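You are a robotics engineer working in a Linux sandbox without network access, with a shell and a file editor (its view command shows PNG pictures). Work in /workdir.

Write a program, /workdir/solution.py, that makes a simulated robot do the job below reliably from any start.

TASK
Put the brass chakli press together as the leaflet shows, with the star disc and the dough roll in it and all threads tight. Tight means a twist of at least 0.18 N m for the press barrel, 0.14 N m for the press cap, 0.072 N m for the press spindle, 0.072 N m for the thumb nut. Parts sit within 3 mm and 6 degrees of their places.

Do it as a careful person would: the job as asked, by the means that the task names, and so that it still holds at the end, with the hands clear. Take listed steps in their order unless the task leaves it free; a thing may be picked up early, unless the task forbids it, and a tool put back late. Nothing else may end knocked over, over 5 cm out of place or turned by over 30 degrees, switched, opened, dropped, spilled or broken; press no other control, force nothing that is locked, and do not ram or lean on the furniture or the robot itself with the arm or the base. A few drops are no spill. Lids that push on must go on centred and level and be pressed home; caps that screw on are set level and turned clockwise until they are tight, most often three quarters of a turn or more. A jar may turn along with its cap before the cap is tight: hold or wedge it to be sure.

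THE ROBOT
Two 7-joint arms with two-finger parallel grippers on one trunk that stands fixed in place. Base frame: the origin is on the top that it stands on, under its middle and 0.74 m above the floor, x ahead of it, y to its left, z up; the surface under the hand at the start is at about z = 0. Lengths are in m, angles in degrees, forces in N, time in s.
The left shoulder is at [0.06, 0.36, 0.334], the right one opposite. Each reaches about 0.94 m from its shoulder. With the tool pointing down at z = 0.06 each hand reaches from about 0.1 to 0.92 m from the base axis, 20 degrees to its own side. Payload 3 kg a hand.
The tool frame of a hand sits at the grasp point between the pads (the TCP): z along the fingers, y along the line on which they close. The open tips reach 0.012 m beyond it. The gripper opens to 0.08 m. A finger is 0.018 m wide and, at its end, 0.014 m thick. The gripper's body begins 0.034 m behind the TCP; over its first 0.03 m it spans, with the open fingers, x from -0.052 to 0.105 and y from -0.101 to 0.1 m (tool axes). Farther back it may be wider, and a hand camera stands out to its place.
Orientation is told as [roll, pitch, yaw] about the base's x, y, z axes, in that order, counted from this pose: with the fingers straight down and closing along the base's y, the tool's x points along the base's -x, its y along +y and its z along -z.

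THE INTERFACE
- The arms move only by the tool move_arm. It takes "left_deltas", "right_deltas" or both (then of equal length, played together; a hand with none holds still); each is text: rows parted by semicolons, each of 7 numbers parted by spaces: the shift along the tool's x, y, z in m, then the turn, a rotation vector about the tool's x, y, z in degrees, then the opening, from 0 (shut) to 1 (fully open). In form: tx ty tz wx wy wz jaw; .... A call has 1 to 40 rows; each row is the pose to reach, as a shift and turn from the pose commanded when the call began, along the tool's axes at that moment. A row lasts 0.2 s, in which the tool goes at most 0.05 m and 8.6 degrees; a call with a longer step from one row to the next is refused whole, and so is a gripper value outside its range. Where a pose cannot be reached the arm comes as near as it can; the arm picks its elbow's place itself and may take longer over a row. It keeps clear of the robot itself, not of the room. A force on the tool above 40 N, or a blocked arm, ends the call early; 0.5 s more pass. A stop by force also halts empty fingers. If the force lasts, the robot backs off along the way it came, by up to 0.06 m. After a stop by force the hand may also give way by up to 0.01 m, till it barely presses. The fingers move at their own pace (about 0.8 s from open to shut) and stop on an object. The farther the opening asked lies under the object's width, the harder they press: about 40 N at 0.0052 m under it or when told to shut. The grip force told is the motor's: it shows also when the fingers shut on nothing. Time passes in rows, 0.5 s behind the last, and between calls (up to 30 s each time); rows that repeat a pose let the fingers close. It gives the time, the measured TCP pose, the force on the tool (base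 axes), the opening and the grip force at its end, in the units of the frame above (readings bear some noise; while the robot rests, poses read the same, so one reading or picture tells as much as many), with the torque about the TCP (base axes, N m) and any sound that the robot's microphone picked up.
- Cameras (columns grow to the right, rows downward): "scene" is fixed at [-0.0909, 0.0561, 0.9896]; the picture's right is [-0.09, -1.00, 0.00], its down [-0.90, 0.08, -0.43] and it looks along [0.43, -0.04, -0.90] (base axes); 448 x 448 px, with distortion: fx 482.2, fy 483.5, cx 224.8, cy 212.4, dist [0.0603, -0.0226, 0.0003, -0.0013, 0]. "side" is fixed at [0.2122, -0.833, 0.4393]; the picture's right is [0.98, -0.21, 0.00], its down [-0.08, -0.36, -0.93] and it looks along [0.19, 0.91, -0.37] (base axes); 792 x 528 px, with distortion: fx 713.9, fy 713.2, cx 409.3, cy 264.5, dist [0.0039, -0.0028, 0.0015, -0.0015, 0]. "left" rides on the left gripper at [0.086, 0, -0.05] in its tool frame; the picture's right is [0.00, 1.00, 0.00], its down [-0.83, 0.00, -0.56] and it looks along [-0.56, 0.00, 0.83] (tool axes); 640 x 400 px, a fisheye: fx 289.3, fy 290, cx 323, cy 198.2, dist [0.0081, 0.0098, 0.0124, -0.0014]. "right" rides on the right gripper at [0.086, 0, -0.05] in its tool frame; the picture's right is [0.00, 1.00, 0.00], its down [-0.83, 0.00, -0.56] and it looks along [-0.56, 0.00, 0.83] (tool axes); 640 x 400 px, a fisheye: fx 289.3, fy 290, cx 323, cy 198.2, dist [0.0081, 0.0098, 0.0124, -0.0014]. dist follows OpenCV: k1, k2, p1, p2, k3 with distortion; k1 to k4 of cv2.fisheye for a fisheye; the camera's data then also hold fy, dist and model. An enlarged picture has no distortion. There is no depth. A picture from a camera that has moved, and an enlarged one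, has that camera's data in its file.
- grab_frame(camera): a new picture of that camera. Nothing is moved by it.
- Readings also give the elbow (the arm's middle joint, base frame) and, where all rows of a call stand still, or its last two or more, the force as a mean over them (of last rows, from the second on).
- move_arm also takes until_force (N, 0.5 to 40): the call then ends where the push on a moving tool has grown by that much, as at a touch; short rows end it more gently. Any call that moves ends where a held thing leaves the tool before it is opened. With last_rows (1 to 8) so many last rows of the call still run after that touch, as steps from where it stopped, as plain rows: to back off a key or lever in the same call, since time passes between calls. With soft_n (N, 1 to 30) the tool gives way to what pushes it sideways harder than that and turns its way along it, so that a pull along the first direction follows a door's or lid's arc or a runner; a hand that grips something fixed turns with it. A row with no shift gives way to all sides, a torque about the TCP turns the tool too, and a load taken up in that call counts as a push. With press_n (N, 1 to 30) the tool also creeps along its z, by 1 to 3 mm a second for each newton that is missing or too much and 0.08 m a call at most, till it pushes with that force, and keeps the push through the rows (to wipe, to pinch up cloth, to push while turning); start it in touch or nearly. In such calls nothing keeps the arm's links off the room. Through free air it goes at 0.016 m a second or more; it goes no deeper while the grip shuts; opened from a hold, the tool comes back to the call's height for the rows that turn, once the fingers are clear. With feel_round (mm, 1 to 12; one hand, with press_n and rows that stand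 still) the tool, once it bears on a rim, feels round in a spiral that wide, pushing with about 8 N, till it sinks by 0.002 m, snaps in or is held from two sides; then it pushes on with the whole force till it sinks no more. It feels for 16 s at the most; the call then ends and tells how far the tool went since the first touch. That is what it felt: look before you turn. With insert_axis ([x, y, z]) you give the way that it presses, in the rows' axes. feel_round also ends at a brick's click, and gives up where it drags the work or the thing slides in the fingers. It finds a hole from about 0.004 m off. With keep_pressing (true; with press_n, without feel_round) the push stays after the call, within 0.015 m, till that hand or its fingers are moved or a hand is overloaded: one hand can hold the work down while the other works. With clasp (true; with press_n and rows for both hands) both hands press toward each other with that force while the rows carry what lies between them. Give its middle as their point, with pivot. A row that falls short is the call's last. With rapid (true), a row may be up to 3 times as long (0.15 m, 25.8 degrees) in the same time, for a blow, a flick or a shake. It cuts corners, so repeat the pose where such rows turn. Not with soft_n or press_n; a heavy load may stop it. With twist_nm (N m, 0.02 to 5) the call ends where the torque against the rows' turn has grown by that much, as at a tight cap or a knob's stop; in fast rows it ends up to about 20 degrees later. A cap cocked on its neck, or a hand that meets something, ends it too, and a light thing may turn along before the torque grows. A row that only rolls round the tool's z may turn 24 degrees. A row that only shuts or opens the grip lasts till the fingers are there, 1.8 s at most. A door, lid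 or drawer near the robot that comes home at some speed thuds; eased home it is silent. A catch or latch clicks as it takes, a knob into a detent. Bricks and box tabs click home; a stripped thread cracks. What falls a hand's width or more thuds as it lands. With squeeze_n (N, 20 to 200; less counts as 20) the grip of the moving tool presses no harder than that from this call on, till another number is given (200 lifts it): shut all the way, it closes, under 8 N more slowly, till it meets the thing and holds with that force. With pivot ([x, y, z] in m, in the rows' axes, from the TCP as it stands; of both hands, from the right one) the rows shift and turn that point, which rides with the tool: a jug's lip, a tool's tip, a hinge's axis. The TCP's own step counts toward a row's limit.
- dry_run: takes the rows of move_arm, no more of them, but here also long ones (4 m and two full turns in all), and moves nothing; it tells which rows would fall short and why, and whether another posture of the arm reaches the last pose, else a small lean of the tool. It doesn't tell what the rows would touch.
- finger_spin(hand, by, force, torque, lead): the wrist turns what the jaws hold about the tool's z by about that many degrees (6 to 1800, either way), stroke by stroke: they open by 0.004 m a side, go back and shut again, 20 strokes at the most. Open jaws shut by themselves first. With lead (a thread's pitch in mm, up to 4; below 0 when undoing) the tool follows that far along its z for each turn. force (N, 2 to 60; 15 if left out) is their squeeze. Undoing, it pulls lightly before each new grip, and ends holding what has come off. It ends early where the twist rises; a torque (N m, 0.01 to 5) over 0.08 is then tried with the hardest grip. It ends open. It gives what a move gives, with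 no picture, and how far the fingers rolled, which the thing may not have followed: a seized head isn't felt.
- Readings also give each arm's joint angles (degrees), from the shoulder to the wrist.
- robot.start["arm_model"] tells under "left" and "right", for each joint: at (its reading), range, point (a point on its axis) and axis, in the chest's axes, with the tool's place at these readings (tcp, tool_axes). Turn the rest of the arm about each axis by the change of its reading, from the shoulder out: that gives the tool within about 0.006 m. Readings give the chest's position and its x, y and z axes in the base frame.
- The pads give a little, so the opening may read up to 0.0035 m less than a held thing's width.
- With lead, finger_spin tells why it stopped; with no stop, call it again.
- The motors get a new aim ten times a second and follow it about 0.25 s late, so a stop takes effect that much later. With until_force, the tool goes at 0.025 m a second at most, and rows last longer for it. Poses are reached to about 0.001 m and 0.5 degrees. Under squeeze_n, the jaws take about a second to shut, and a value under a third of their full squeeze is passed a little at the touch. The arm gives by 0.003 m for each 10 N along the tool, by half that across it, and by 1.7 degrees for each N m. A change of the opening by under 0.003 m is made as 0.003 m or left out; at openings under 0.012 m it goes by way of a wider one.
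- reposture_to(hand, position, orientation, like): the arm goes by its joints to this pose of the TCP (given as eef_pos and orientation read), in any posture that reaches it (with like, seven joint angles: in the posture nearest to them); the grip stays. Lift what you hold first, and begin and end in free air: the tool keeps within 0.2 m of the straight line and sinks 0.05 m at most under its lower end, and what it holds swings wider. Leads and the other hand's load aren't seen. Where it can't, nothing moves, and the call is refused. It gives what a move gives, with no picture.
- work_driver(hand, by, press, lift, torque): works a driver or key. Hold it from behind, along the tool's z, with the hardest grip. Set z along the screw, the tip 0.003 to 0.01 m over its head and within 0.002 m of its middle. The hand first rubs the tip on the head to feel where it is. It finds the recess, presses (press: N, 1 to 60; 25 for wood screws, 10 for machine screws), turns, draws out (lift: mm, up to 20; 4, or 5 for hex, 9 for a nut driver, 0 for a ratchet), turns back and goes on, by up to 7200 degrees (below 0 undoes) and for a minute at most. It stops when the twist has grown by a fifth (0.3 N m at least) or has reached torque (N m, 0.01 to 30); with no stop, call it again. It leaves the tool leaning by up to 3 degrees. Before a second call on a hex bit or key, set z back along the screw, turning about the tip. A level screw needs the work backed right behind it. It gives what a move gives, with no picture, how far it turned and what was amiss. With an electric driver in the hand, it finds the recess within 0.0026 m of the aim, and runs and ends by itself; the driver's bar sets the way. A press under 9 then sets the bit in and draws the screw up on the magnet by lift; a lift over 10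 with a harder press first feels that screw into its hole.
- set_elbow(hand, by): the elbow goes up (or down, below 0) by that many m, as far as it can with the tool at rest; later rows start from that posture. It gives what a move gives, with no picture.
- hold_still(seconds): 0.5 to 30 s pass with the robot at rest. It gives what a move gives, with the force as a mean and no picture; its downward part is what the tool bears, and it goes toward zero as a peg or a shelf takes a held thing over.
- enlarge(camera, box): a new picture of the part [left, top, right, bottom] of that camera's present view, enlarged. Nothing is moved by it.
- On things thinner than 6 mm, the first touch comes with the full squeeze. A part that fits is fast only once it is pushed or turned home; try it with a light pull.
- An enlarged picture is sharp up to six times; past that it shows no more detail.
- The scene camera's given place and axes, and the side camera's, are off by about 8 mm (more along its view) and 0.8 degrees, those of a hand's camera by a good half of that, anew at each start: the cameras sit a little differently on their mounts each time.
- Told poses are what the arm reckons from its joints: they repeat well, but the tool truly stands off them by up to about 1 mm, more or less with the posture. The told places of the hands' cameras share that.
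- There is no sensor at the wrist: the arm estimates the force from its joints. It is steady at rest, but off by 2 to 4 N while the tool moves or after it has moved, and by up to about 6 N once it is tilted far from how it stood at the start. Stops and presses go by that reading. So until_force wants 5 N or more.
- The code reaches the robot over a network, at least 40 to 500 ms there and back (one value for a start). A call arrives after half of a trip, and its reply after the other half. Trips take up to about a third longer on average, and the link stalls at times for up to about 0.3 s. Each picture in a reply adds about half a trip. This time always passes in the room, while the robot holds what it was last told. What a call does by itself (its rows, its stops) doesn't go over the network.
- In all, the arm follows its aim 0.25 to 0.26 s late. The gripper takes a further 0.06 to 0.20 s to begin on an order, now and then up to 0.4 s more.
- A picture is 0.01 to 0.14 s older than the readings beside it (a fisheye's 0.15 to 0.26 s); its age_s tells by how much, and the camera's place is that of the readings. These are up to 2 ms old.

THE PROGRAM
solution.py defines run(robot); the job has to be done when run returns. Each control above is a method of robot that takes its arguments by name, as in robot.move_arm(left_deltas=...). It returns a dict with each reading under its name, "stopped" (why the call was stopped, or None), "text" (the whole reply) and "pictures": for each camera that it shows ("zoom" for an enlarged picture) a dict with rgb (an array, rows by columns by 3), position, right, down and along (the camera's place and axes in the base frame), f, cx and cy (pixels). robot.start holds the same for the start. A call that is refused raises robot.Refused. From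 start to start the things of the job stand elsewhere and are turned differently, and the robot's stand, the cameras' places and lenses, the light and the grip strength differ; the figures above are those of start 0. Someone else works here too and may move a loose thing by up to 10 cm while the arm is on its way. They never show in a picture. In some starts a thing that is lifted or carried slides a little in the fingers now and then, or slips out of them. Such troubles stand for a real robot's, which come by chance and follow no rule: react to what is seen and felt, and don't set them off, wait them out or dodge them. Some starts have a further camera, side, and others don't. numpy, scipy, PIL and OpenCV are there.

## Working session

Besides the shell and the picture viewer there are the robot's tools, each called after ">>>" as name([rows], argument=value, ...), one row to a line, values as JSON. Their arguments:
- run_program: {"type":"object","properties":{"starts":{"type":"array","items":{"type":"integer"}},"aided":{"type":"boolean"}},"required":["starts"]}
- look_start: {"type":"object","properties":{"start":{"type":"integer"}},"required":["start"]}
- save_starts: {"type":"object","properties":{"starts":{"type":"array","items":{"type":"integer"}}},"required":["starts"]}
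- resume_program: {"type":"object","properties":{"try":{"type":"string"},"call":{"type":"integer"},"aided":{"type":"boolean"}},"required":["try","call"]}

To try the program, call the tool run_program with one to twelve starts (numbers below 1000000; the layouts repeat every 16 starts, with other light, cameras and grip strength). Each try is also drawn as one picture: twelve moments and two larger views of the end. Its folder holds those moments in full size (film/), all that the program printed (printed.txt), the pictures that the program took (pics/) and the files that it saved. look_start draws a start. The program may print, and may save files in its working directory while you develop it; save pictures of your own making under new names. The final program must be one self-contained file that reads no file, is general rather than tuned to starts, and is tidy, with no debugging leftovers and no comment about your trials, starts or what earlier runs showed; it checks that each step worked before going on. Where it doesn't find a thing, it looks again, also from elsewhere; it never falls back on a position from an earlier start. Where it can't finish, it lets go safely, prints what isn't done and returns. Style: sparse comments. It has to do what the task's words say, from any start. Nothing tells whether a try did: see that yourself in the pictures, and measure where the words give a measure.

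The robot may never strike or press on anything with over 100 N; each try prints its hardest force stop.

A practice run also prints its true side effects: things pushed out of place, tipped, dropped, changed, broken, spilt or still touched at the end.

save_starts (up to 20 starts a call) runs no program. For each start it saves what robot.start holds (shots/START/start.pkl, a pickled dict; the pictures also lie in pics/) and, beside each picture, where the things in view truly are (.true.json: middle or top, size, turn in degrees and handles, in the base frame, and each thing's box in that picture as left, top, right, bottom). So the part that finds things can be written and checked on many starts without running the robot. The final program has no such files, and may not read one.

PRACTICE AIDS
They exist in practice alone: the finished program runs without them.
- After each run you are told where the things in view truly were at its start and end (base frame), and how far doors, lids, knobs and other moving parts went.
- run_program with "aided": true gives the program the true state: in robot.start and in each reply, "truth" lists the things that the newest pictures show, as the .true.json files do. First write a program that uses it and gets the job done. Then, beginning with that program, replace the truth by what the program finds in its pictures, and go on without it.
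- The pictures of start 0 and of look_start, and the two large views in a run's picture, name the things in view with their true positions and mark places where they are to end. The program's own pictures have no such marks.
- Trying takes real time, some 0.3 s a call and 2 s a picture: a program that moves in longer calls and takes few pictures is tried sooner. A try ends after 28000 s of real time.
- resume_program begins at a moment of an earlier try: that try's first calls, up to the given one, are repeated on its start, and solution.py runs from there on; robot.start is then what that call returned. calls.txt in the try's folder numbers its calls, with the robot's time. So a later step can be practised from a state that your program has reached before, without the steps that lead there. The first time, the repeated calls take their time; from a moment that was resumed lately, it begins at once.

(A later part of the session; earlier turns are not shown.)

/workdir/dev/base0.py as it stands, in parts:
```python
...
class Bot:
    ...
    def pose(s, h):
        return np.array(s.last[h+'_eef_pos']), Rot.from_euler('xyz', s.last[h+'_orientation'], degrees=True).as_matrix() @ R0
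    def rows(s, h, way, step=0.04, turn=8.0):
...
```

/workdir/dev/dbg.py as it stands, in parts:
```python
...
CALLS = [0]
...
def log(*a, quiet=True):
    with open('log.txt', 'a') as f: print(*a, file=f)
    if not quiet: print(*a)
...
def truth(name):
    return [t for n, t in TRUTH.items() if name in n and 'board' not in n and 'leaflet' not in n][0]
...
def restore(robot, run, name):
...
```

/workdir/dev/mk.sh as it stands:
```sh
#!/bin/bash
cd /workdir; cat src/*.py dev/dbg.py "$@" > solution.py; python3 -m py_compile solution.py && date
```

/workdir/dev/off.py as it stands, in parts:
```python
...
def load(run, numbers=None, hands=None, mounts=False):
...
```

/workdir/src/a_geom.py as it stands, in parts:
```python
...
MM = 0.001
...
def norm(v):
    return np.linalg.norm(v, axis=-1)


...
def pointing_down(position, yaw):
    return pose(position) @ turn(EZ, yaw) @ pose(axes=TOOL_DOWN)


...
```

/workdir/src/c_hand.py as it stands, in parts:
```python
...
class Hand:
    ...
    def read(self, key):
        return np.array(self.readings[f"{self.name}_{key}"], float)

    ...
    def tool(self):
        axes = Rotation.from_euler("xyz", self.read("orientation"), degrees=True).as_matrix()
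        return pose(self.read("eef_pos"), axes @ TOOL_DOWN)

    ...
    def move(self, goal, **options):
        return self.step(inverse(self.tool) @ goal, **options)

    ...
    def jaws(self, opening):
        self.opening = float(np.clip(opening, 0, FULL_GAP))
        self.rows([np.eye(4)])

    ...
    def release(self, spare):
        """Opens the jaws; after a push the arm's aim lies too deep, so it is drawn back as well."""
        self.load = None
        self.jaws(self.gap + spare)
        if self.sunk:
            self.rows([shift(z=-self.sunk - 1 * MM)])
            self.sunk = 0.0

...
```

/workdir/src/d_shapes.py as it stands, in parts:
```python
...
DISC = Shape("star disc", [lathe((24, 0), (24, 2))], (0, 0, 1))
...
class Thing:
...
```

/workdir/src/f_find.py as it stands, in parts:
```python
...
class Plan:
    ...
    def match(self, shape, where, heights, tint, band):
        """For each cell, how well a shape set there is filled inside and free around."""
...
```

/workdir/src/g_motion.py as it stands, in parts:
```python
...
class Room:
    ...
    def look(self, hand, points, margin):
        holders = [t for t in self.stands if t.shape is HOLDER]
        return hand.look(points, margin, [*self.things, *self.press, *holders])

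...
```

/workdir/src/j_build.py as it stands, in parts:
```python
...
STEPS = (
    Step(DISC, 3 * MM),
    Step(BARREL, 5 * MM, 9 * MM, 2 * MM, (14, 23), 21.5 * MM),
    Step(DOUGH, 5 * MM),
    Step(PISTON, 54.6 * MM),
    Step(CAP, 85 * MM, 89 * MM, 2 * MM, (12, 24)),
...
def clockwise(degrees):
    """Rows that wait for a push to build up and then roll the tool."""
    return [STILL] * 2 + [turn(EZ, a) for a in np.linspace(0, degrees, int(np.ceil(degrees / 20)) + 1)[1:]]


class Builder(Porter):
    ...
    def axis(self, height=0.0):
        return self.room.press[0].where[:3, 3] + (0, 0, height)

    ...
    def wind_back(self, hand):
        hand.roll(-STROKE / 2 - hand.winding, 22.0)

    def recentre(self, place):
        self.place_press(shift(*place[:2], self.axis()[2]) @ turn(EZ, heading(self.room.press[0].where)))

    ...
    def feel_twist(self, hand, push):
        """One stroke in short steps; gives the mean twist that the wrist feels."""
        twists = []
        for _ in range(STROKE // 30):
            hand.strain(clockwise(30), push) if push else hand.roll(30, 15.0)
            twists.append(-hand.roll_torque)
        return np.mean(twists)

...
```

```bash
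cd /workdir && for r in 048_start9 048_start4 048_start1 048_start3; do echo == $r; sed -n '/CHECKPOINT star/,/CHECKPOINT barrel/p' runs/$r/log.txt | grep "'press_n': 23" | sed -E "s/^ *#([0-9]+) move_arm ([0-9]+) rows.*'press_n': ([0-9]+).* p\[([^]]*)\] o\[([^]]*)\] F\[([^]]*)\] Tz([-0-9.]+) gap([0-9.]+) g([0-9.]+) q\[[^]]*\] *(STOP in row .)?.*/\1 p \4 o \5 F \6 T \7 g\9/" | head -40; done; grep -h "STOP" runs/048_start9/log.txt | grep "'press_n': 23" | cut -c1-12,200-400
```

```text
== 048_start9
194 p 0.2841, 0.0315, 0.0615 o -0.1, 0.3, -172.9 F -0.4, 0.2, 20.0 T -0.12 g24.7
195 p 0.2845, 0.0306, 0.0614 o -0.1, -0.3, 157.5 F -0.3, -2.7, 22.6 T -0.04 g24.7
196 p 0.2839, 0.0306, 0.0612 o -0.2, -0.3, 157.4 F -1.5, 1.3, -2.5 T 0.00 g24.4
223 p 0.2863, 0.0302, 0.0616 o -0.2, 0.2, -147.8 F -0.9, 1.3, -0.8 T -0.00 g25.1
250 p 0.2857, 0.0298, 0.0614 o -0.1, -0.2, -174.6 F 0.1, -1.0, 22.3 T -0.29 g24.9
251 p 0.2852, 0.0303, 0.0614 o -0.1, -0.5, 155.1 F 0.5, 2.5, 19.7 T -0.02 g24.5
252 p 0.2846, 0.0299, 0.0612 o -0.1, -0.5, 125.8 F -1.2, -2.1, 23.6 T -0.29 g24.9
253 p 0.2859, 0.0306, 0.0613 o 0.0, -0.6, 95.3 F 2.3, 5.1, 25.6 T -0.24 g24.8
254 p 0.2859, 0.0319, 0.0613 o 0.0, -0.5, 70.5 F -1.5, 0.4, -2.9 T -0.14 g24.5
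281 p 0.287, 0.0294, 0.0612 o -0.2, -0.4, 178.5 F 2.7, -0.6, 18.7 T -0.19 g24.3
282 p 0.2876, 0.0298, 0.0613 o -0.1, -0.5, 148.6 F 5.6, 2.0, 20.0 T -0.05 g24.6
283 p 0.2871, 0.0306, 0.0613 o -0.1, -0.6, 118.8 F 1.7, 4.5, 20.7 T -0.02 g25.2
284 p 0.2862, 0.0304, 0.0613 o -0.1, -0.5, 88.7 F 1.2, 1.2, 23.1 T -0.17 g25.0
285 p 0.2874, 0.0296, 0.0612 o 0.0, -0.6, 58.8 F 4.5, -0.4, 29.1 T 0.07 g25.3
286 p 0.2885, 0.0301, 0.0611 o 0.1, -0.4, 28.6 F -1.8, -0.5, 29.0 T -0.09 g25.4
287 p 0.2882, 0.0322, 0.0611 o 0.1, -0.4, 13.0 F -0.4, 1.5, -1.5 T -0.03 g24.8
314 p 0.288, 0.0324, 0.0612 o -0.1, -0.4, 177.7 F 0.5, -1.5, 20.0 T -0.06 g25.7
315 p 0.2871, 0.0327, 0.0613 o -0.1, -0.5, 147.5 F -1.3, 1.8, 23.5 T -0.18 g24.5
316 p 0.2876, 0.0327, 0.0613 o 0.0, -0.5, 118.8 F -1.3, -0.2, -0.4 T -0.06 g25.4
343 p 0.2875, 0.0329, 0.061 o -0.1, -0.4, 176.2 F 0.3, 0.5, 20.1 T 0.02 g25.0
344 p 0.2875, 0.0325, 0.061 o -0.1, -0.5, 146.1 F 2.6, 0.2, 21.7 T -0.01 g24.9
345 p 0.288, 0.0329, 0.0609 o -0.1, -0.5, 115.7 F 4.6, 3.0, 18.3 T -0.04 g24.5
346 p 0.2882, 0.0336, 0.0612 o 0.0, -0.5, 86.0 F 1.3, 2.8, 21.7 T -0.17 g25.2
347 p 0.2873, 0.0338, 0.0612 o 0.0, -0.5, 56.3 F 1.0, 3.9, 24.1 T -0.30 g25.1
348 p 0.2878, 0.034, 0.0612 o 0.0, -0.5, 55.1 F 0.1, 0.9, -2.9 T -0.04 g24.4
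375 p 0.2879, 0.0339, 0.0613 o -0.1, -0.4, 169.1 F 0.8, 0.1, 23.6 T 0.05 g25.3
376 p 0.2887, 0.0351, 0.0612 o -0.1, -0.6, 138.9 F -0.7, 2.7, 21.9 T -0.19 g25.5
377 p 0.288, 0.0364, 0.0612 o 0.0, -0.6, 115.7 F 0.5, 1.0, -1.2 T 0.12 g25.1
404 p 0.2883, 0.037, 0.0611 o -0.1, -0.4, 178.9 F 1.0, 1.2, 19.1 T 0.02 g24.2
405 p 0.2881, 0.036, 0.0613 o -0.1, -0.4, 148.9 F -1.6, -2.1, 26.0 T -0.25 g24.7
406 p 0.2881, 0.0365, 0.0613 o 0.0, -0.6, 119.0 F -3.1, 2.0, 22.3 T -0.08 g24.8
407 p 0.2869, 0.0367, 0.0612 o 0.0, -0.5, 89.1 F -3.9, 1.7, 22.4 T -0.17 g25.3
408 p 0.2862, 0.0373, 0.0613 o 0.0, -0.5, 58.9 F 0.2, 4.5, 18.2 T -0.06 g24.6
409 p 0.2857, 0.0361, 0.0613 o -0.1, -0.5, 29.1 F 0.6, -4.4, 28.5 T -0.01 g25.4
410 p 0.2873, 0.0364, 0.0609 o 0.0, -0.4, -1.1 F 0.6, -2.8, 31.0 T 0.04 g25.0
411 p 0.2857, 0.0383, 0.0611 o 0.0, -0.4, -30.9 F -5.7, 1.5, 26.2 T -0.28 g24.7
417 p 0.2856, 0.0388, 0.0614 o -0.1, -0.3, 173.8 F 1.5, 1.9, -2.1 T 0.03 g24.9
== 048_start4
205 p 0.283, 0.03, 0.0611 o -0.1, -0.1, -38.0 F 1.7, -3.9, 20.4 T -0.09 g35.0
206 p 0.2824, 0.0295, 0.0611 o 0.0, -0.1, -67.8 F 0.9, -4.5, 21.5 T -0.05 g34.8
207 p 0.2837, 0.0301, 0.0607 o 0.0, -0.4, -93.1 F 0.9, 0.0, 0.6 T -0.11 g35.4
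241 p 0.2841, 0.0299, 0.0608 o 0.0, -0.5, -34.7 F 0.9, -2.1, 24.6 T 0.05 g34.8
242 p 0.2836, 0.0302, 0.0609 o 0.2, -0.3, -63.4 F -0.7, 0.4, 4.8 T 0.02 g34.9
276 p 0.2851, 0.0296, 0.0609 o 0.1, -0.5, -6.9 F -0.7, 0.8, 2.4 T -0.07 g34.5
303 p 0.2851, 0.0288, 0.0607 o 0.1, -0.3, -20.5 F -0.8, 0.7, 1.7 T -0.02 g34.3
337 p 0.2877, 0.028, 0.0607 o 0.0, -0.5, -32.3 F 3.1, -2.4, 13.1 T 0.02 g35.0
338 p 0.2874, 0.0286, 0.0617 o 0.3, -0.1, -48.5 F -0.4, 3.7, 1.3 T -0.09 g34.5
372 p 0.2872, 0.029, 0.0608 o 0.1, -0.5, -10.7 F 1.6, 0.3, 1.2 T -0.04 g35.3
399 p 0.2865, 0.0279, 0.061 o -0.1, -0.5, -32.8 F 0.4, -0.6, 1.6 T -0.10 g35.0
426 p 0.2874, 0.0274, 0.0606 o 0.0, -0.4, -35.2 F 1.8, -1.2, 20.1 T -0.33 g35.1
427 p 0.2883, 0.0267, 0.0607 o 0.1, -0.5, -65.4 F 2.0, 0.3, 24.7 T -0.12 g34.7
428 p 0.2888, 0.0262, 0.0607 o 0.0, -0.6, -94.4 F -0.1, 0.8, 1.4 T -0.13 g35.2
== 048_start1
194 p 0.2862, 0.1322, 0.0616 o -0.1, 0.2, -167.8 F -1.9, -1.0, 21.7 T 0.08 g43.3
195 p 0.2864, 0.1325, 0.0614 o -0.1, 0.3, 162.3 F -2.6, 0.1, 21.7 T -0.00 g42.1
196 p 0.2874, 0.1334, 0.0612 o -0.3, 0.2, 132.4 F -0.3, 3.2, 21.0 T -0.12 g43.1
197 p 0.2871, 0.1331, 0.0609 o -0.4, 0.1, 102.5 F 1.5, 0.8, 21.8 T -0.15 g42.8
198 p 0.2878, 0.1331, 0.0608 o -0.5, 0.0, 72.6 F 1.2, 0.2, 22.8 T -0.13 g42.5
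199 p 0.288, 0.1329, 0.0606 o -0.4, -0.4, 42.6 F 2.7, -1.4, 24.5 T -0.18 g42.8
200 p 0.2881, 0.1324, 0.0606 o -0.3, -0.4, 12.5 F 3.9, 1.9, 20.8 T 0.04 g43.8
201 p 0.2879, 0.1328, 0.0605 o -0.2, -0.4, -17.4 F 0.9, -0.2, 22.7 T -0.13 g42.8
207 p 0.2897, 0.1327, 0.0606 o -0.1, -0.1, -170.5 F -0.6, 0.3, 20.0 T -0.16 g43.6
208 p 0.2888, 0.1334, 0.0606 o 0.0, -0.4, 159.7 F -2.2, 2.4, 19.9 T 0.04 g42.9
209 p 0.2895, 0.1337, 0.0605 o 0.0, -0.5, 129.7 F -0.2, 0.5, 21.7 T 0.02 g42.9
210 p 0.2895, 0.1342, 0.0605 o 0.0, -0.4, 99.7 F -1.5, 2.8, 20.3 T -0.03 g43.0
211 p 0.2899, 0.1344, 0.0608 o 0.0, -0.4, 69.7 F 1.3, 3.1, 22.9 T -0.12 g43.4
212 p 0.2896, 0.1343, 0.0608 o 0.0, -0.4, 39.8 F 1.0, 1.5, 21.8 T -0.11 g43.4
213 p 0.2899, 0.1343, 0.0608 o -0.1, -0.4, 10.1 F 1.4, 3.0, 22.3 T -0.12 g43.0
214 p 0.2895, 0.1336, 0.0608 o -0.1, -0.5, -20.1 F 0.3, 1.8, 24.3 T -0.08 g42.5
== 048_start3
204 p 0.2871, 0.0285, 0.0616 o 0.1, 0.1, -168.7 F -0.8, -1.0, 21.4 T -0.33 g32.1
205 p 0.2871, 0.0285, 0.0614 o 0.1, 0.2, 161.7 F 0.1, -1.4, 22.9 T -0.40 g32.4
206 p 0.2871, 0.0293, 0.0609 o 0.0, 0.2, 131.5 F -1.3, -1.0, 21.3 T -0.34 g31.8
207 p 0.2868, 0.0295, 0.0604 o -0.1, 0.2, 101.8 F 0.4, -0.3, 20.4 T -0.48 g32.5
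208 p 0.2867, 0.0296, 0.0607 o -0.2, 0.1, 71.9 F -0.1, -2.7, 24.2 T -0.35 g32.2
209 p 0.287, 0.0307, 0.0606 o -0.2, -0.3, 42.1 F -1.6, 0.4, 22.8 T -0.22 g32.1
210 p 0.2862, 0.0298, 0.0603 o -0.1, -0.4, 12.1 F -1.9, -1.6, 26.2 T -0.26 g31.4
211 p 0.2872, 0.0298, 0.0604 o -0.1, -0.4, -17.7 F 1.8, -0.7, 22.6 T -0.25 g32.1
217 p 0.2874, 0.0296, 0.0611 o 0.1, -0.2, -177.3 F 1.3, -2.5, 21.7 T -0.37 g32.2
218 p 0.2875, 0.0299, 0.061 o 0.1, 0.0, 153.0 F -1.3, -1.0, 23.4 T -0.38 g32.1
219 p 0.287, 0.03, 0.0606 o 0.1, 0.2, 123.2 F -0.3, -1.4, 20.0 T -0.24 g31.7
220 p 0.2864, 0.0302, 0.0604 o 0.0, -0.4, 93.4 F -6.9, -1.2, 21.6 T -0.60 g32.0
221 p 0.2875, 0.0304, 0.0604 o 0.0, -0.4, 63.6 F 2.3, -0.1, 23.0 T -0.41 g31.5
222 p 0.2879, 0.0308, 0.0605 o -0.1, -0.2, 33.9 F 2.4, -1.1, 23.0 T -0.34 g31.3
223 p 0.2876, 0.0308, 0.0604 o -0.1, -0.4, 4.0 F 0.6, 1.0, 23.2 T -0.21 g31.1
224 p 0.2885, 0.03, 0.0604 o -0.1, -0.4, -25.9 F 1.4, -0.6, 23.6 T -0.36 g31.0
   #196 move -89] STOP in row 1 (right hand): the force on the tool passed its limit at 40 N (the readings are from after the stop); cm 
   #223 move, -143] STOP in row 4 (right hand): the force on the tool passed its limit at 40 N (the readings are from after the stop); cm 
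   #254 move-19] STOP in row 4 (right hand): the force on the tool passed its limit at 40 N (the readings are from after the stop); cm 
   #287 move26] STOP in row 4 (right hand): the force on the tool passed its limit at 40 N (the readings are from after the stop); cm 
   #316 move, -68] STOP in row 4 (right hand): the force on the tool passed its limit at 40 N (the readings are from after the stop); cm 
   #348 move2] STOP in row 4 (right hand): the force on the tool passed its limit at 40 N (the readings are from after the stop); cm 
   #377 move1] STOP in row 4 (right hand): the force on the tool passed its limit at 40 N (the readings are from after the stop); cm 
   #417 move10] STOP in row 4 (right hand): the force on the tool passed its limit at 40 N (the readings are from after the stop); cm 
```

```bash
cd /workdir && for f in runs/0[2-4]*/log.txt; do awk -v f=$f '/>> pick_up/{p=($0 ~ /dough/)} /<< pick_up/{p=0} p && /rows to 0 0 0 0 0 0 0\.[34]|hold_still/ && /g[1-9]/ {print f, $0}' $f; done | sed -E 's/runs\///; s/\/log.txt//; s/p\[.*Tz[-0-9.]+//; s/q\[[^]]*\]//' | cut -c1-220 | head -50; grep -n "#24[0-2] " runs/048_start1/log.txt | cut -c1-400; sed -n 238,244p runs/048_start1/calls.txt | cut -c1-300
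```

```text
029_start0    #281 move_arm 1 rows to 0 0 0 0 0 0 0.46  -> r t486.8  gap0.0370 g2  STOP in row 1 (right hand): the held thing left the tool; cmd is now the measured one 
029_start1    #225 move_arm 1 rows to 0 0 0 0 0 0 0.46  -> r t340.7  gap0.0360 g2  STOP in row 1 (right hand): the held thing left the tool; cmd is now the measured one 
032_start1    #243 move_arm 1 rows to 0 0 0 0 0 0 0.46  -> r t352.0  gap0.0357 g2  STOP in row 1 (right hand): the held thing left the tool; cmd is now the measured one 
032_start11    #277 move_arm 1 rows to 0 0 0 0 0 0 0.47  -> r t485.0  gap0.0384 g2   
032_start11    #302 move_arm 1 rows to 0 0 0 0 0 0 0.46  -> r t528.3  gap0.0374 g1   
032_start2    #254 move_arm 1 rows to 0 0 0 0 0 0 0.46  -> r t429.1  gap0.0373 g1   
032_start2    #296 move_arm 1 rows to 0 0 0 0 0 0 0.47  -> r t502.8  gap0.0383 g1   
032_start2    #337 move_arm 1 rows to 0 0 0 0 0 0 0.47  -> r t579.0  gap0.0383 g1   
032_start2    #364 move_arm 1 rows to 0 0 0 0 0 0 0.46  -> r t619.2  gap0.0372 g1   
036_start1    #354 move_arm 1 rows to 0 0 0 0 0 0 0.42  -> r t520.0  gap0.0322 g6.6  STOP in row 1 (right hand): the held thing left the tool; cmd is now the measured one 
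036_start1    #355 hold_still  {'seconds': 0.5} -> r t521.0  gap0.0322 g6.4   
036_start3    #229 move_arm 1 rows to 0 0 0 0 0 0 0.42  -> r t356.5  gap0.0348 g2.6   
036_start3    #230 hold_still  {'seconds': 0.5} -> r t357.6  gap0.0348 g3.7   
036_start4    #235 move_arm 1 rows to 0 0 0 0 0 0 0.42  -> r t347.2  gap0.0350 g3.8   
036_start4    #236 hold_still  {'seconds': 0.5} -> r t348.2  gap0.0350 g3.5   
048_start1    #240 move_arm 1 rows to 0 0 0 0 0 0 0.42  -> r t349.1  gap0.0279 g15.6  STOP in row 1 (right hand): the held thing left the tool; cmd is now the measured one 
048_start1    #242 move_arm 1 rows to 0 0 0 0 0 0 0.39  -> r t351.1  gap0.0295 g5.5  STOP in row 1 (right hand): the held thing left the tool; cmd is now the measured one 
048_start1    #243 hold_still  {'seconds': 0.5} -> r t352.1  gap0.0295 g5.6   
048_start3    #251 move_arm 1 rows to 0 0 0 0 0 0 0.42  -> r t396.1  gap0.0348 g2.7   
048_start3    #252 hold_still  {'seconds': 0.5} -> r t397.3  gap0.0350 g3.0   
423:   #240 move_arm 1 rows to 0 0 0 0 0 0 0.42  -> r t349.1 p[0.2491, 0.3577, 0.0567] o[0.1, 0.3, 164.9] F[-0.4, -0.4, 2.2] Tz0.20 gap0.0279 g15.6 q[48, 65, 41, 72, -44, 59, -70] STOP in row 1 (right hand): the held thing left the tool; cmd is now the measured one 
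424:   #241 hold_still  {'seconds': 0.5} -> r t350.2 p[0.249, 0.3576, 0.0564] o[0.1, 0.3, 164.9] F[-0.5, 0.6, 0.4] Tz0.14 gap0.0341 g0.9 q[48, 65, 41, 72, -44, 59, -70]  
425:   #242 move_arm 1 rows to 0 0 0 0 0 0 0.39  -> r t351.1 p[0.249, 0.3577, 0.0566] o[0.1, 0.3, 164.9] F[-0.7, 1.0, 0.9] Tz0.12 gap0.0295 g5.5 q[48, 65, 41, 72, -44, 59, -70] STOP in row 1 (right hand): the held thing left the tool; cmd is now the measured one 
238 346.9 s move_arm
239 347.9 s move_arm
240 349.1 s move_arm
241 350.2 s hold_still
242 351.1 s move_arm
243 352.1 s hold_still
244 353.1 s move_arm
```

```bash
cd /workdir && cat src/d_shapes.py | sed -n 60,136p; sed -n 1,75p src/h_grips.py; grep -n "def bead_lead" -A16 src/*.py
```

```text
        return found


RING = Shape("ring", [lathe((28.4, 0), (29, 0.6), (29, 13.4), (28.4, 14))], (0, 0, 6),
             bore=[lathe((19, 0)), lathe((19, 3)), lathe((25.5, 13.5))])
RING_FACE = Shape("ring", [lathe((29, 13.4), (28.4, 14))], (0, 0, 6), bore=[lathe((19, 3))], tint="lit",
                  members=[RING])
DISC = Shape("star disc", [lathe((24, 0), (24, 2))], (0, 0, 1))
FULL_RING = Shape("ring", RING.solids, (0, 0, 6), members=[RING, DISC])
SPARE = Shape("spare disc", DISC.solids, (0, 0, 1))
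BARREL = Shape("barrel", [lathe((24.6, 0), (25, 8), (25, 82), (24.6, 90))], (0, 0, 45))
BORE = 22 * MM
DOUGH = Shape("dough roll", [lathe((17.5, 0), (19.5, 2.6), (20.4, 25), (19.5, 47.3), (17.8, 49.6))],
              (0, 0, 25), tint="dough")
PISTON = Shape("piston", [lathe((21.5, 0), (21.5, 2.4), (7, 4)), lathe((7, 4), (7, 31.5), (6, 32.5), sides=36)],
               (0, 0, 8.5))
CAP = Shape("cap", [lathe((29, 0), (29, 11.5), (27.5, 13)), lathe((11, 13), (11, 27), sides=36)], (0, 0, 11))
SPINDLE_HEAD = [lathe((9, 70), (9, 82), sides=36), lathe((4.96, 82), (4.96, 94), sides=24),
                lathe((3, 94), (3, 101), (2, 102.5), sides=24)]
SPINDLE = Shape("spindle", [lathe((4.9, 0), (4.9, 70), sides=24), *SPINDLE_HEAD], (0, 0, 56))
KNOB_PIECE = lathe((6, 8), (8.3, 13.5), (9, 37), (8.3, 40.5), (6, 43), x=60, sides=36)
CRANK = Shape("crank", [slab([(x, side * y) for side in (-1, 1) for x, y in ((-5, 6.4), (11, 6), (62, 2.4))], 0, 8, 5),
                        lathe((9.9, 8), (9.9, 11.2), (9.1, 12), sides=36), KNOB_PIECE], (28, 0, 7),
              turned=False, bright=2)
KNOB = Shape("knob", [KNOB_PIECE], (60, 0, 25), members=[CRANK])
NUT = Shape("thumb nut", [lathe((8, 0), (8, 4.2), sides=36), lathe((11.5, 4.2), (11.5, 12.8), (8.9, 17), sides=36)],
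            (0, 0, 9.5))

BOARD = Shape("board", [slab(oblong(100, 95), 0, 8, 15)], (0, 0, 4), tint="white", turned=False)
HOLDER = Shape("holder", [lathe((17, 0), (15, 36))], (0, 0, 18), tint="white")
PEDESTAL = Shape("pedestal", [lathe((14, 0), (14, 14))], (0, 0, 7), tint="white")
LEAFLET = Shape("leaflet", [(np.array([(x, y, z) for y in (-0.21, 0.21)
                                       for x, z in ((0, 0), (0.193, 0), (0.19, 0.265))]), False)],
                (96, 0, 0), tint="white", turned=False)
LEAFLET_SLOPE = unit((-0.265, 0, 0.187))


def stack(parts):
    """One shape for parts that stand on a common axis, given with the heights of their feet."""
    solids = [(points + (0, 0, height), is_round) for shape, height in parts
              for points, is_round in shape.solids[:shape.bright]]
    top = max(points[:, 2].max() for points, _ in solids)
    shapes = [shape for shape, _ in parts]
    return Shape("press", solids, (0, 0, top / 2 / MM), turned=CRANK not in shapes, members=[*shapes, DISC, DOUGH, PISTON])


@dataclass(eq=False)
class Thing:
    shape: Shape
    where: np.ndarray
    quality: float = 0.0

    @property
    def middle(self):
        return apply(self.where, self.shape.middle)

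    @property
    def points(self):
        return apply(self.where, self.shape.points)

    @property
    def top(self):
        return self.points[:, 2].max()

    def moved(self, change):
        return replace(self, where=change @ self.where)

    def spun(self, degrees):
        return replace(self, where=self.where @ turn(EZ, degrees))

    def turned(self, axis, degrees):
        return self.moved(pose(self.middle) @ turn(axis, degrees) @ pose(-self.middle))

    def distance(self, points):
        local = apply(inverse(self.where), points)
        d = self.shape.distance(local)
        return np.maximum(d, local @ LEAFLET_SLOPE) if self.shape is LEAFLET else d


# ---------------------------------------------------------------- choosing grips

@dataclass(eq=False)
class Grip:
    """The tool on a part: turned round the part's axis, then slanted off it about the closing line."""
    where: np.ndarray
    width: float
    around: float
    slant: float
    back: float


def grips(width, height, slants=(0,), backs=(0,), arounds=range(0, 360, 15), x=0, tip=0):
    return [Grip(shift(x * MM, 0, height * MM) @ turn(EZ, around) @ turn(EY, slant) @ turn(EX, tip)
                 @ pose(axes=TOOL_DOWN) @ shift(z=-back * MM), width * MM, around, slant, back)
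            for around in arounds for slant in slants for back in backs]


def either_way(low, high, step=5):
    return sorted({sign * slant for slant in range(low, high + 1, step) for sign in (-1, 1)})


def by_the_ends(length, x=0):
    return [grip for tip in (-90, 90) for grip in grips(length, length / 2, backs=(*SHALLOW, 11, 13), x=x, tip=tip)]


SKIM = 6.5
SHALLOW = (0, 3, 6, 8.5)
ANY_SLANT = either_way(0, 180, 10)
WORKING_GRIPS = {
    DISC: grips(48, 8) + grips(48, 8, backs=(SKIM,)), BARREL: grips(50, 78), DOUGH: grips(39.5, 48),
    PISTON: grips(14, 29), CAP: grips(22, 27), SPINDLE: grips(18, 79), CRANK: grips(20, 14, arounds=(0,)),
    NUT: grips(23, 14.5),
}
RIGHTING_GRIPS = {
    DISC: [],
    BARREL: grips(50, 74, either_way(25, 70)) + grips(50, 16, either_way(110, 155)),
    DOUGH: grips(40.5, 31, either_way(0, 75)),
    PISTON: grips(14, 24, either_way(0, 110), SHALLOW),
    CAP: grips(58, 7, either_way(0, 180), SHALLOW) + grips(22, 22, either_way(0, 60), SHALLOW),
    SPINDLE: grips(18, 76, either_way(25, 75), SHALLOW),
    CRANK: grips(17.5, 30, either_way(0, 130), SHALLOW, x=60),
    NUT: grips(23, 9, either_way(0, 180), SHALLOW),
}
SHIFTING_GRIPS = {
    DISC: [],
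    BARREL: [grip for height in (14, 30, 45, 60, 76) for grip in grips(50, height, ANY_SLANT, (0, 4, 7))],
    DOUGH: grips(40.5, 25, ANY_SLANT, SHALLOW) + by_the_ends(49.6),
    PISTON: grips(14, 20, ANY_SLANT, SHALLOW) + grips(43, 1.5, ANY_SLANT, SHALLOW) + by_the_ends(32.5),
    CAP: grips(58, 7, ANY_SLANT, SHALLOW) + grips(22, 22, ANY_SLANT, SHALLOW),
    SPINDLE: grips(18, 76, ANY_SLANT, SHALLOW) + grips(9.8, 56, ANY_SLANT, SHALLOW),
    CRANK: (grips(17.5, 30, ANY_SLANT, SHALLOW, x=60) + grips(20, 6, ANY_SLANT, SHALLOW, (0, 180))
            + by_the_ends(8, x=30)),
    NUT: grips(23, 9, ANY_SLANT, SHALLOW) + grips(23, 13, ANY_SLANT, SHALLOW) + by_the_ends(17),
}
MAY_LEAN = {BARREL: 5, DOUGH: 10, PISTON: 25, CAP: 25, SPINDLE: 0, CRANK: 20, NUT: 20, DISC: 0}
APPROACH = 0.05


@dataclass
class Pick:
    """A way to take a part. rest is the pose in which it is then set down; a working grip has none."""
    cost: float
    grip: Grip
    opening: float
    hand: Hand = None
    postures: np.ndarray = None
    rest: np.ndarray = None


def tidy_frame(thing):
    """Gives a round part the frame whose x points highest, so that grips square to the table are among its grips."""
    if not thing.shape.turned:
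src/e_vision.py:224:def bead_lead(barrel, views):
src/e_vision.py-225-    """By how many times the shading is rougher at the barrel's upper end, where the bead belongs."""
src/e_vision.py-226-    roughness = np.full(2, 0.003)
src/e_vision.py-227-    for view in views:
src/e_vision.py-228-        eye = apply(inverse(barrel.where), view.camera[:3, 3])
src/e_vision.py-229-        around = np.arctan2(eye[1], eye[0]) + np.radians(np.arange(-50, 51, 4))[:, None]
src/e_vision.py-230-        band = np.arange(10.5, 21, 0.5)
src/e_vision.py-231-        for end, heights in enumerate((band, 90 - band)):
src/e_vision.py-232-            spots = np.stack(np.broadcast_arrays(25 * np.cos(around), 25 * np.sin(around), heights), axis=-1) * MM
src/e_vision.py-233-            shade = sample(cv2.GaussianBlur(view.rgb, (0, 0), 1), view.project(apply(barrel.where, spots)))
src/e_vision.py-234-            shade = cv2.blur(np.log(shade.sum(axis=-1) + 0.05), (1, 5))
src/e_vision.py-235-            roughness[end] += np.median(np.abs(shade[:, 4:] - 2 * shade[:, 2:-2] + shade[:, :-4]).mean(axis=1))
src/e_vision.py-236-    return roughness[1] / roughness[0]
src/e_vision.py-237-
src/e_vision.py-238-
src/e_vision.py-239-def contrast(view, starts, ends):
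src/e_vision.py-240-    """How clearly the picture changes across each of some straight edges."""
```

```bash
cd /workdir && cat dev/x71.py; cat dev/ed.py; cat > dev/x72.py <<'EOF'
def run(robot):
    b = restore(robot, '048_start9', 'star'); CALLS[0] = 191
    b.room.press.append(Thing(DISC, pose(b.axis(3*MM)))) if len(b.room.press) == 1 else None
    h = b.busy = b.hands[1]; h.opening = 0.062; step = STEPS[1]
    b.recentre((0.285, 0.030))
    def ring():
        h.look(h.tool[:3, 3] - (0, 0, 0.05), 0.07); return truth('ring')['yaw'], truth('barrel')['yaw']
    def trial(label, P, opening, z, n=8):
        b.wind_back(h); h.jaws(0.062 if opening == 0 else opening)
        y0 = ring()
        h.move(pointing_down(b.axis(z), h.yaw), pace=0.01)
        if opening == 0: h.jaws(0)
        out = []
        for k in range(n):
            h.sunk = P*0.4*MM
            s = h.rows(clockwise(30), press_n=P, soft_n=2)
            out.append((h.tool[2, 3]*1000, h.read('contact_force')[2], -h.roll_torque, bool(s)))
            if s or (opening == 0 and z > 0.07 and h.tool[2, 3] < 0.068): break
        b.recentre(h.tool[:3, 3])
        h.release(0.012 if opening == 0 else 0.0)
        h.move(pointing_down(b.axis(0.112), h.yaw), pace=0.01)
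        y1 = ring(); o = np.array(out)
        print(label, 'P', P, 'z', np.round(o[:, 0], 1), 'F', np.round(o[:, 1]), 'T %.3f' % o[:, 2].mean(), 'stop', o[:, 3].sum(), 'turned', 30*len(o), 'ring', (y0[0]-y1[0]) % 360, 'barrel', (y0[1]-y1[1]) % 360)
    h.move(pointing_down(b.axis(0.112), h.yaw), pace=0.01)
    b.wind_back(h); print('idle', b.feel_twist(h, 0))
    for P in (14, 16, 18, 20, 23): trial('fingers', P, 0, 0.083)
    for P in (20, 27): trial('tips', P, 0.034, 0.109)
    for P in (18, 18): trial('palm', P, 0, 0.0618)
EOF
dev/mk.sh dev/x72.py
```

```text
def peek(h):
    r=h.call('grab_frame', camera=h.name); T={t['name']:t for t in r['truth']}
    c, s = T['press cap'], T['press spindle']
    z=lambda n,k: round(1000*T[n]['foot_top_z'][k]) if n in T else -1
    return (s['yaw']-c['yaw'])%360, c['yaw'], 'sp%d cap%d pi%d do%d'%(z('press spindle',0),z('press cap',0),z('press piston',1),z('dough roll',1))
def spin(h, deg, push=8, per=20, lead=2, **k):
    n=max(1,int(np.ceil(abs(deg)/per)))
    rows=[STILL]*lead+[turn(EZ,deg*j/n) for j in range(1,n+1)]
    if push is None: h.rows(rows)
    elif k: h.rows(rows,press_n=push); h.sunk=push*0.0004
    else: h.strain(rows,push)
def regrip(h, winding, total):
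    place=np.append(h.tool[:2,3], 0.108+0.079-max(0,min(total,1480))/360*0.005); h.release(0.012); h.roll(winding-h.winding,22.0); h.move(pointing_down(place,h.yaw),pace=0.01); h.grasp(0.018)
def series(h,P,soft):
    T=[]; y0=h.yaw; z0=h.tool[2,3]; lag=[]
    for k in range(8):
        o={'press_n':P} if P else {}
        if soft: o['soft_n']=2
        y=h.yaw; st=h.rows([STILL]*(3 if k==0 else 0)+[turn(EZ,8),turn(EZ,16),turn(EZ,24)],**o); T.append(-h.roll_torque)
        if k==0: z0=h.tool[2,3]
        if st: print('stop',st[:60]); break
    h.sunk=P*0.0004
    return 'T %s mean %.3f hand %.1f slide %.1f g %.0f'%(np.round(T,2),np.mean(T),(y0-h.yaw)%360,1000*(z0-h.tool[2,3]),h.read('grip_force'))
def run(robot):
    job=restore(robot,'036_start3','cap'); h=job.hands[0]; h.opening=0.0; job.forget(SPINDLE)
    rel0,_,txt=peek(h); total=235; spin(h,235)
    while total<1380:
        regrip(h,-120,total); a=min(240,1380-total); spin(h,a); total+=a
    regrip(h,-120,total); spin(h,200,1); total=1486
    for k in range(2):
        regrip(h,-120,total); h.release(0.012); print('free',series(h,0,False))
    for G in (200,25):
        h.rows([STILL],squeeze_n=G)
        for P in (4,8,12,16,20):
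            regrip(h,-120,total); h.rest(1); rel,cy0,_=peek(h); s=series(h,P,False); rel,cy,t=peek(h)
            print('P',P,s,'cap %d rel %d'%((cy0-cy)%360,1500+wrap(rel0-1500-rel)))
def sub(f, a, b, n=1):
    f='/workdir/'+f; s=open(f).read(); assert a in s, (f,a); open(f,'w').write(s.replace(a,b,n))
def cut(f, a, b, new):
    f='/workdir/'+f; s=open(f).read(); i=s.index(a); j=s.index(b,i) if b else len(s); open(f,'w').write(s[:i]+new+s[j:])
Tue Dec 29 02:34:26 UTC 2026
```

>>> resume_program(try="048_start9", call=191, aided=true)

```text
start 9: the program ran to its end; ended at 454 s after 136 calls; force stops 3, the hardest at 41 N; side effects: none; picture: runs/049_start9/film.png
truly, at the start (base frame, m): press ring middle [0.285, 0.03, 0.007], turned -90.0 degrees; star disc middle [0.365, 0.245, 0.023], turned -90.0 degrees; dough roll middle [0.212, 0.251, 0.033], turned 168.0 degrees; press piston middle [0.284, 0.273, 0.025], turned -36.0 degrees; press crank middle [0.306, -0.337, 0.01], turned -173.0 degrees; press barrel middle [0.4, -0.101, 0.033], turned -60.0 degrees; press cap middle [0.232, -0.165, 0.022], turned -161.0 degrees; press spindle middle [0.36, -0.25, 0.059], turned 90.0 degrees; thumb nut middle [0.436, -0.169, 0.011], turned 97.0 degrees; chakli press leaflet middle [0.569, 0.067, 0.133], turned -91.0 degrees; sieve disc middle [0.365, 0.175, 0.023], turned -90.0 degrees; white crank board middle [0.305, -0.185, 0.022], turned -90.0 degrees; ribbon disc middle [0.365, 0.315, 0.023], turned -90.0 degrees; white disc board middle [0.305, 0.245, 0.011], turned -90.0 degrees; checked cloth middle [0.521, 0.495, 0.018], its own corners [[0.556, 0.396, 0.001], [0.459, 0.438, 0.001], [0.415, 0.445, 0.002], [0.58, 0.636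, 0.004]], 29% lying open
truly, at the end (base frame, m): press ring middle [0.286, 0.025, 0.007], turned 88.0 degrees; star disc middle [0.285, 0.025, 0.004], turned -37.0 degrees; dough roll middle [0.212, 0.251, 0.033], turned 168.0 degrees; press piston middle [0.246, 0.186, 0.025], turned -36.0 degrees; press crank middle [0.306, -0.337, 0.01], turned -173.0 degrees; press barrel middle [0.286, 0.025, 0.05], turned 8.0 degrees; press cap middle [0.232, -0.165, 0.022], turned -161.0 degrees; press spindle middle [0.36, -0.25, 0.059], turned 90.0 degrees; thumb nut middle [0.436, -0.169, 0.011], turned 97.0 degrees; sieve disc middle [0.365, 0.175, 0.023], turned -90.0 degrees; white crank board middle [0.305, -0.185, 0.022], turned -90.0 degrees; white disc board middle [0.305, 0.245, 0.011], turned -90.0 degrees; chakli press leaflet middle [0.569, 0.067, 0.133], turned -91.0 degrees; ribbon disc middle [0.365, 0.315, 0.023], turned -90.0 degrees
idle 0.03682409345470871
fingers P 14 z [82.4 81.5 78.6 76.6 73.8 72.1 69.4 66.8] F [11. 11.  6. 10. 14. 10. 10.  9.] T 0.054 stop 0.0 turned 240 ring 173.0 barrel 225.0
fingers P 16 z [79.6 77.  74.2 71.5 68.1 65.9] F [ 9. 10. 12. 12.  8. 13.] T 0.168 stop 0.0 turned 180 ring 171.0 barrel 174.0
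fingers P 18 z [80.6 78.4 77.2 74.3 73.3 69.3 65.8] F [16. 13. 17. 14. 15. 10. 10.] T 0.125 stop 0.0 turned 210 ring 201.0 barrel 201.0
fingers P 20 z [79.5 77.7 74.8 70.1 66.1] F [10. 16. 15. 12. 10.] T 0.211 stop 0.0 turned 150 ring 135.0 barrel 136.0
fingers P 23 z [77.5 71.6 67.1] F [12. 13. 12.] T 0.148 stop 0.0 turned 90 ring 75.0 barrel 75.0
tips P 20 z [107.7 107.8 107.7] F [17. 18. -0.] T 0.053 stop 1.0 turned 90 ring 69.0 barrel 70.0
tips P 27 z [107.4 107.4 107.6] F [27. 26.  0.] T 0.090 stop 1.0 turned 90 ring 80.0 barrel 82.0
palm P 18 z [61.1 61.2 61.2 61.1 61.1 61.1 61.  61.1] F [20. 21. 19. 20. 20. 19. 21. 12.] T 0.006 stop 0.0 turned 240 ring 241.0 barrel 241.0
palm P 18 z [61.4 61.3 61.2 61.2] F [14. 20. 15. -2.] T 0.022 stop 1.0 turned 120 ring 117.0 barrel 117.0
```

```bash
cd /workdir && cat > dev/rel.py <<'EOF'
import pickle,sys,glob,os,re
for run in sys.argv[1:]:
    out=[]; last=None; ref={}
    for l in open('runs/%s/log.txt'%run):
        m=re.match(r'\s+#\d+ view (\d+)',l)
        if m: last=int(m[1])
        m=re.match(r'>> set_on \w+ (\w+)',l)
        P={'barrel':('press barrel','press ring'),'cap':('press cap','press barrel'),'spindle':('press spindle','press cap'),'thumb':('thumb nut','press spindle')}
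        if m or l.startswith('CHECKPOINT'):
            T=pickle.load(open('runs/%s/v%03d.pkl'%(run,last),'rb'))['truth']
            rel=lambda k:T[P[k][0]]['yaw']-T[P[k][1]]['yaw']
            if m: ref[m[1]]=rel(m[1])
            elif ref: out.append('%s: %s'%(l.split()[1],' '.join('%s %d'%(k[:2],(v-rel(k))%360) for k,v in ref.items())))
    print(run,' | '.join(out))
EOF
python3 dev/rel.py 048_start1 048_start3 036_start1 036_start3 036_start4; python3 - <<'EOF'
import pickle
T=pickle.load(open('/workdir/runs/048_start3/v040.pkl','rb'))['truth']; print(T['press barrel'])
EOF
cat > dev/x73.py <<'EOF'
def run(robot):
    b = restore(robot, '048_start9', 'star'); CALLS[0] = 191
    h = b.busy = b.hands[1]; h.opening = 0.062; step = STEPS[1]
    b.recentre((0.285, 0.030))
    def ring():
        h.look(h.tool[:3, 3] - (0, 0, 0.05), 0.07); t = truth('ring'); b.recentre(t['centre']); return t['yaw'], truth('barrel')['yaw'], t['centre']
    def trial(label, P, opening, z, n=8, **k):
        b.wind_back(h); h.jaws(0.062 if opening == 0 else opening)
        y0 = ring()
        h.move(pointing_down(b.axis(z), h.yaw), pace=0.01)
        if opening == 0: h.jaws(0)
        out = []
        for j in range(n):
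            h.sunk = P*0.4*MM
            s = h.rows(clockwise(30), press_n=P, **k)
            out.append((h.tool[2, 3]*1000, h.read('contact_force')[2], -h.roll_torque, bool(s), norm(h.read('contact_force')[:2])))
            if s or (opening == 0 and z > 0.07 and h.tool[2, 3] < 0.068): break
        h.release(0.012 if opening == 0 else 0.0)
        h.move(pointing_down(b.axis(0.115), h.yaw), pace=0.01)
        y1 = ring(); o = np.array(out)
        print(label, 'P', P, 'z', np.round(o[[0, -1], 0], 1), 'F', np.round(o[:, 1]), 'lat', np.round(o[:, 4]), 'T %.3f' % o[:, 2].mean(), 'stop', o[:, 3].sum(), 'turned', 30*len(o), 'ring', (y0[0]-y1[0]) % 360, 'rel', (y1[0]-y1[1]) % 360, y1[2][:2])
    h.move(pointing_down(b.axis(0.115), h.yaw), pace=0.01)
    trial('fingers', 10, 0, 0.083, soft_n=2)
    trial('fingers', 16, 0, 0.083, soft_n=2)
    trial('fingers rigid', 16, 0, 0.083)
    for P in (18, 18, 18, 22, 22): trial('palm rigid', P, 0, 0.0618)
    for P in (18, 22): trial('tips rigid', P, 0.034, 0.109)
    for P in (18, 22): trial('tips rigid wide', P, 0.042, 0.109)
EOF
dev/mk.sh dev/x73.py
```

```text
048_start1 barrel: ba 9 | dough: ba 9 | piston: ba 9 | cap: ba 12 ca 0 | spindle: ba 13 ca 0 sp 48 | crank: ba 13 ca 0 sp 46 | thumb: ba 13 ca 0 sp 49 th 49
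048_start3 barrel: ba 6 | dough: ba 6 | piston: ba 6 | cap: ba 12 ca 1 | spindle: ba 13 ca 0 sp 41 | crank: ba 13 ca 1 sp 40 | thumb: ba 14 ca 0 sp 41 th 68
036_start1 barrel: ba 9 | dough: ba 9 | piston: ba 9 | cap: ba 9 ca 0
036_start3 barrel: ba 7 | dough: ba 7 | piston: ba 7 | cap: ba 7 ca 0 | spindle: ba 7 ca 0 sp 166
036_start4 barrel: ba 6 | dough: ba 6 | piston: ba 6 | cap: ba 11 ca 0 | spindle: ba 11 ca 0 sp 42 | crank: ba 11 ca 0 sp 42
{'name': 'press barrel', 'centre': [0.352, -0.118, 0.053], 'size': [0.05, 0.05, 0.09], 'yaw': 62.0, 'tilt': 0, 'foot_top_z': [0.008, 0.098]}
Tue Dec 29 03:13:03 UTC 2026
```

>>> resume_program(try="048_start9", call=191, aided=true)

```text
start 9: the program ran to its end; ended at 441 s after 141 calls; force stops 12, the hardest at 40 N; side effects: none; picture: runs/050_start9/film.png
truly, at the start (base frame, m): press ring middle [0.285, 0.03, 0.007], turned -90.0 degrees; star disc middle [0.365, 0.245, 0.023], turned -90.0 degrees; dough roll middle [0.212, 0.251, 0.033], turned 168.0 degrees; press piston middle [0.284, 0.273, 0.025], turned -36.0 degrees; press crank middle [0.306, -0.337, 0.01], turned -173.0 degrees; press barrel middle [0.4, -0.101, 0.033], turned -60.0 degrees; press cap middle [0.232, -0.165, 0.022], turned -161.0 degrees; press spindle middle [0.36, -0.25, 0.059], turned 90.0 degrees; thumb nut middle [0.436, -0.169, 0.011], turned 97.0 degrees; chakli press leaflet middle [0.569, 0.067, 0.133], turned -91.0 degrees; sieve disc middle [0.365, 0.175, 0.023], turned -90.0 degrees; white crank board middle [0.305, -0.185, 0.022], turned -90.0 degrees; ribbon disc middle [0.365, 0.315, 0.023], turned -90.0 degrees; white disc board middle [0.305, 0.245, 0.011], turned -90.0 degrees;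 checked cloth middle [0.521, 0.495, 0.018], its own corners [[0.556, 0.396, 0.001], [0.459, 0.438, 0.001], [0.415, 0.445, 0.002], [0.58, 0.636, 0.004]], 29% lying open
truly, at the end (base frame, m): press ring middle [0.283, 0.066, 0.007], turned -16.0 degrees; dough roll middle [0.212, 0.251, 0.033], turned 168.0 degrees; press piston middle [0.246, 0.186, 0.025], turned -36.0 degrees; press crank middle [0.306, -0.337, 0.01], turned -173.0 degrees; press barrel middle [0.283, 0.066, 0.05], turned -95.0 degrees; press cap middle [0.232, -0.165, 0.022], turned -161.0 degrees; press spindle middle [0.36, -0.25, 0.059], turned 90.0 degrees; thumb nut middle [0.436, -0.169, 0.011], turned 97.0 degrees; sieve disc middle [0.365, 0.175, 0.023], turned -90.0 degrees; white disc board middle [0.305, 0.245, 0.011], turned -90.0 degrees; chakli press leaflet middle [0.569, 0.067, 0.133], turned -91.0 degrees; white crank board middle [0.305, -0.185, 0.022], turned -90.0 degrees; ribbon disc middle [0.365, 0.315, 0.023], turned -90.0 degrees
fingers P 10 z [83.  77.9] F [ 8. 12.  8.  7.  8.  8.  8. -1.] lat [1. 0. 3. 2. 0. 0. 0. 1.] T 0.053 stop 1.0 turned 240 ring 151.0 rel 72.0 [0.284, 0.03]
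fingers P 16 z [81.1 77.6] F [11.  6. -1.] lat [3. 2. 2.] T 0.021 stop 1.0 turned 90 ring 57.0 rel 72.0 [0.285, 0.029]
fingers rigid P 16 z [79.8 77.9] F [12. -2.] lat [3. 0.] T -0.000 stop 1.0 turned 60 ring 54.0 rel 73.0 [0.285, 0.031]
palm rigid P 18 z [61.5 61.3] F [16. 16.  9. -0.] lat [1. 3. 4. 2.] T 0.065 stop 1.0 turned 120 ring 95.0 rel 73.0 [0.286, 0.032]
palm rigid P 18 z [61.4 61.4] F [-1.] lat [2.] T -0.090 stop 1.0 turned 30 ring 20.0 rel 74.0 [0.287, 0.033]
palm rigid P 18 z [61.4 61.4] F [15. -2.] lat [2. 2.] T 0.114 stop 1.0 turned 60 ring 36.0 rel 74.0 [0.288, 0.033]
palm rigid P 22 z [61.3 61.3] F [-2.] lat [1.] T -0.038 stop 1.0 turned 30 ring 3.0 rel 73.0 [0.289, 0.034]
palm rigid P 22 z [61.4 61.2] F [17. -2.] lat [3. 2.] T 0.101 stop 1.0 turned 60 ring 56.0 rel 75.0 [0.29, 0.036]
tips rigid P 18 z [107.6 107.7] F [15. -0.] lat [2. 1.] T 0.011 stop 1.0 turned 60 ring 41.0 rel 76.0 [0.291, 0.038]
tips rigid P 22 z [107.5 107.7] F [19. -3.] lat [1. 1.] T 0.150 stop 1.0 turned 60 ring 40.0 rel 77.0 [0.292, 0.04]
tips rigid wide P 18 z [108.  107.8] F [14. 19. 19. 14. 18. -3.] lat [2. 2. 3. 4. 5. 1.] T 0.101 stop 1.0 turned 180 ring 68.0 rel 78.0 [0.29, 0.061]
tips rigid wide P 22 z [108.1 107.9] F [18. 22. -2.] lat [7. 1. 2.] T 0.069 stop 1.0 turned 90 ring 25.0 rel 79.0 [0.283, 0.066]
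```

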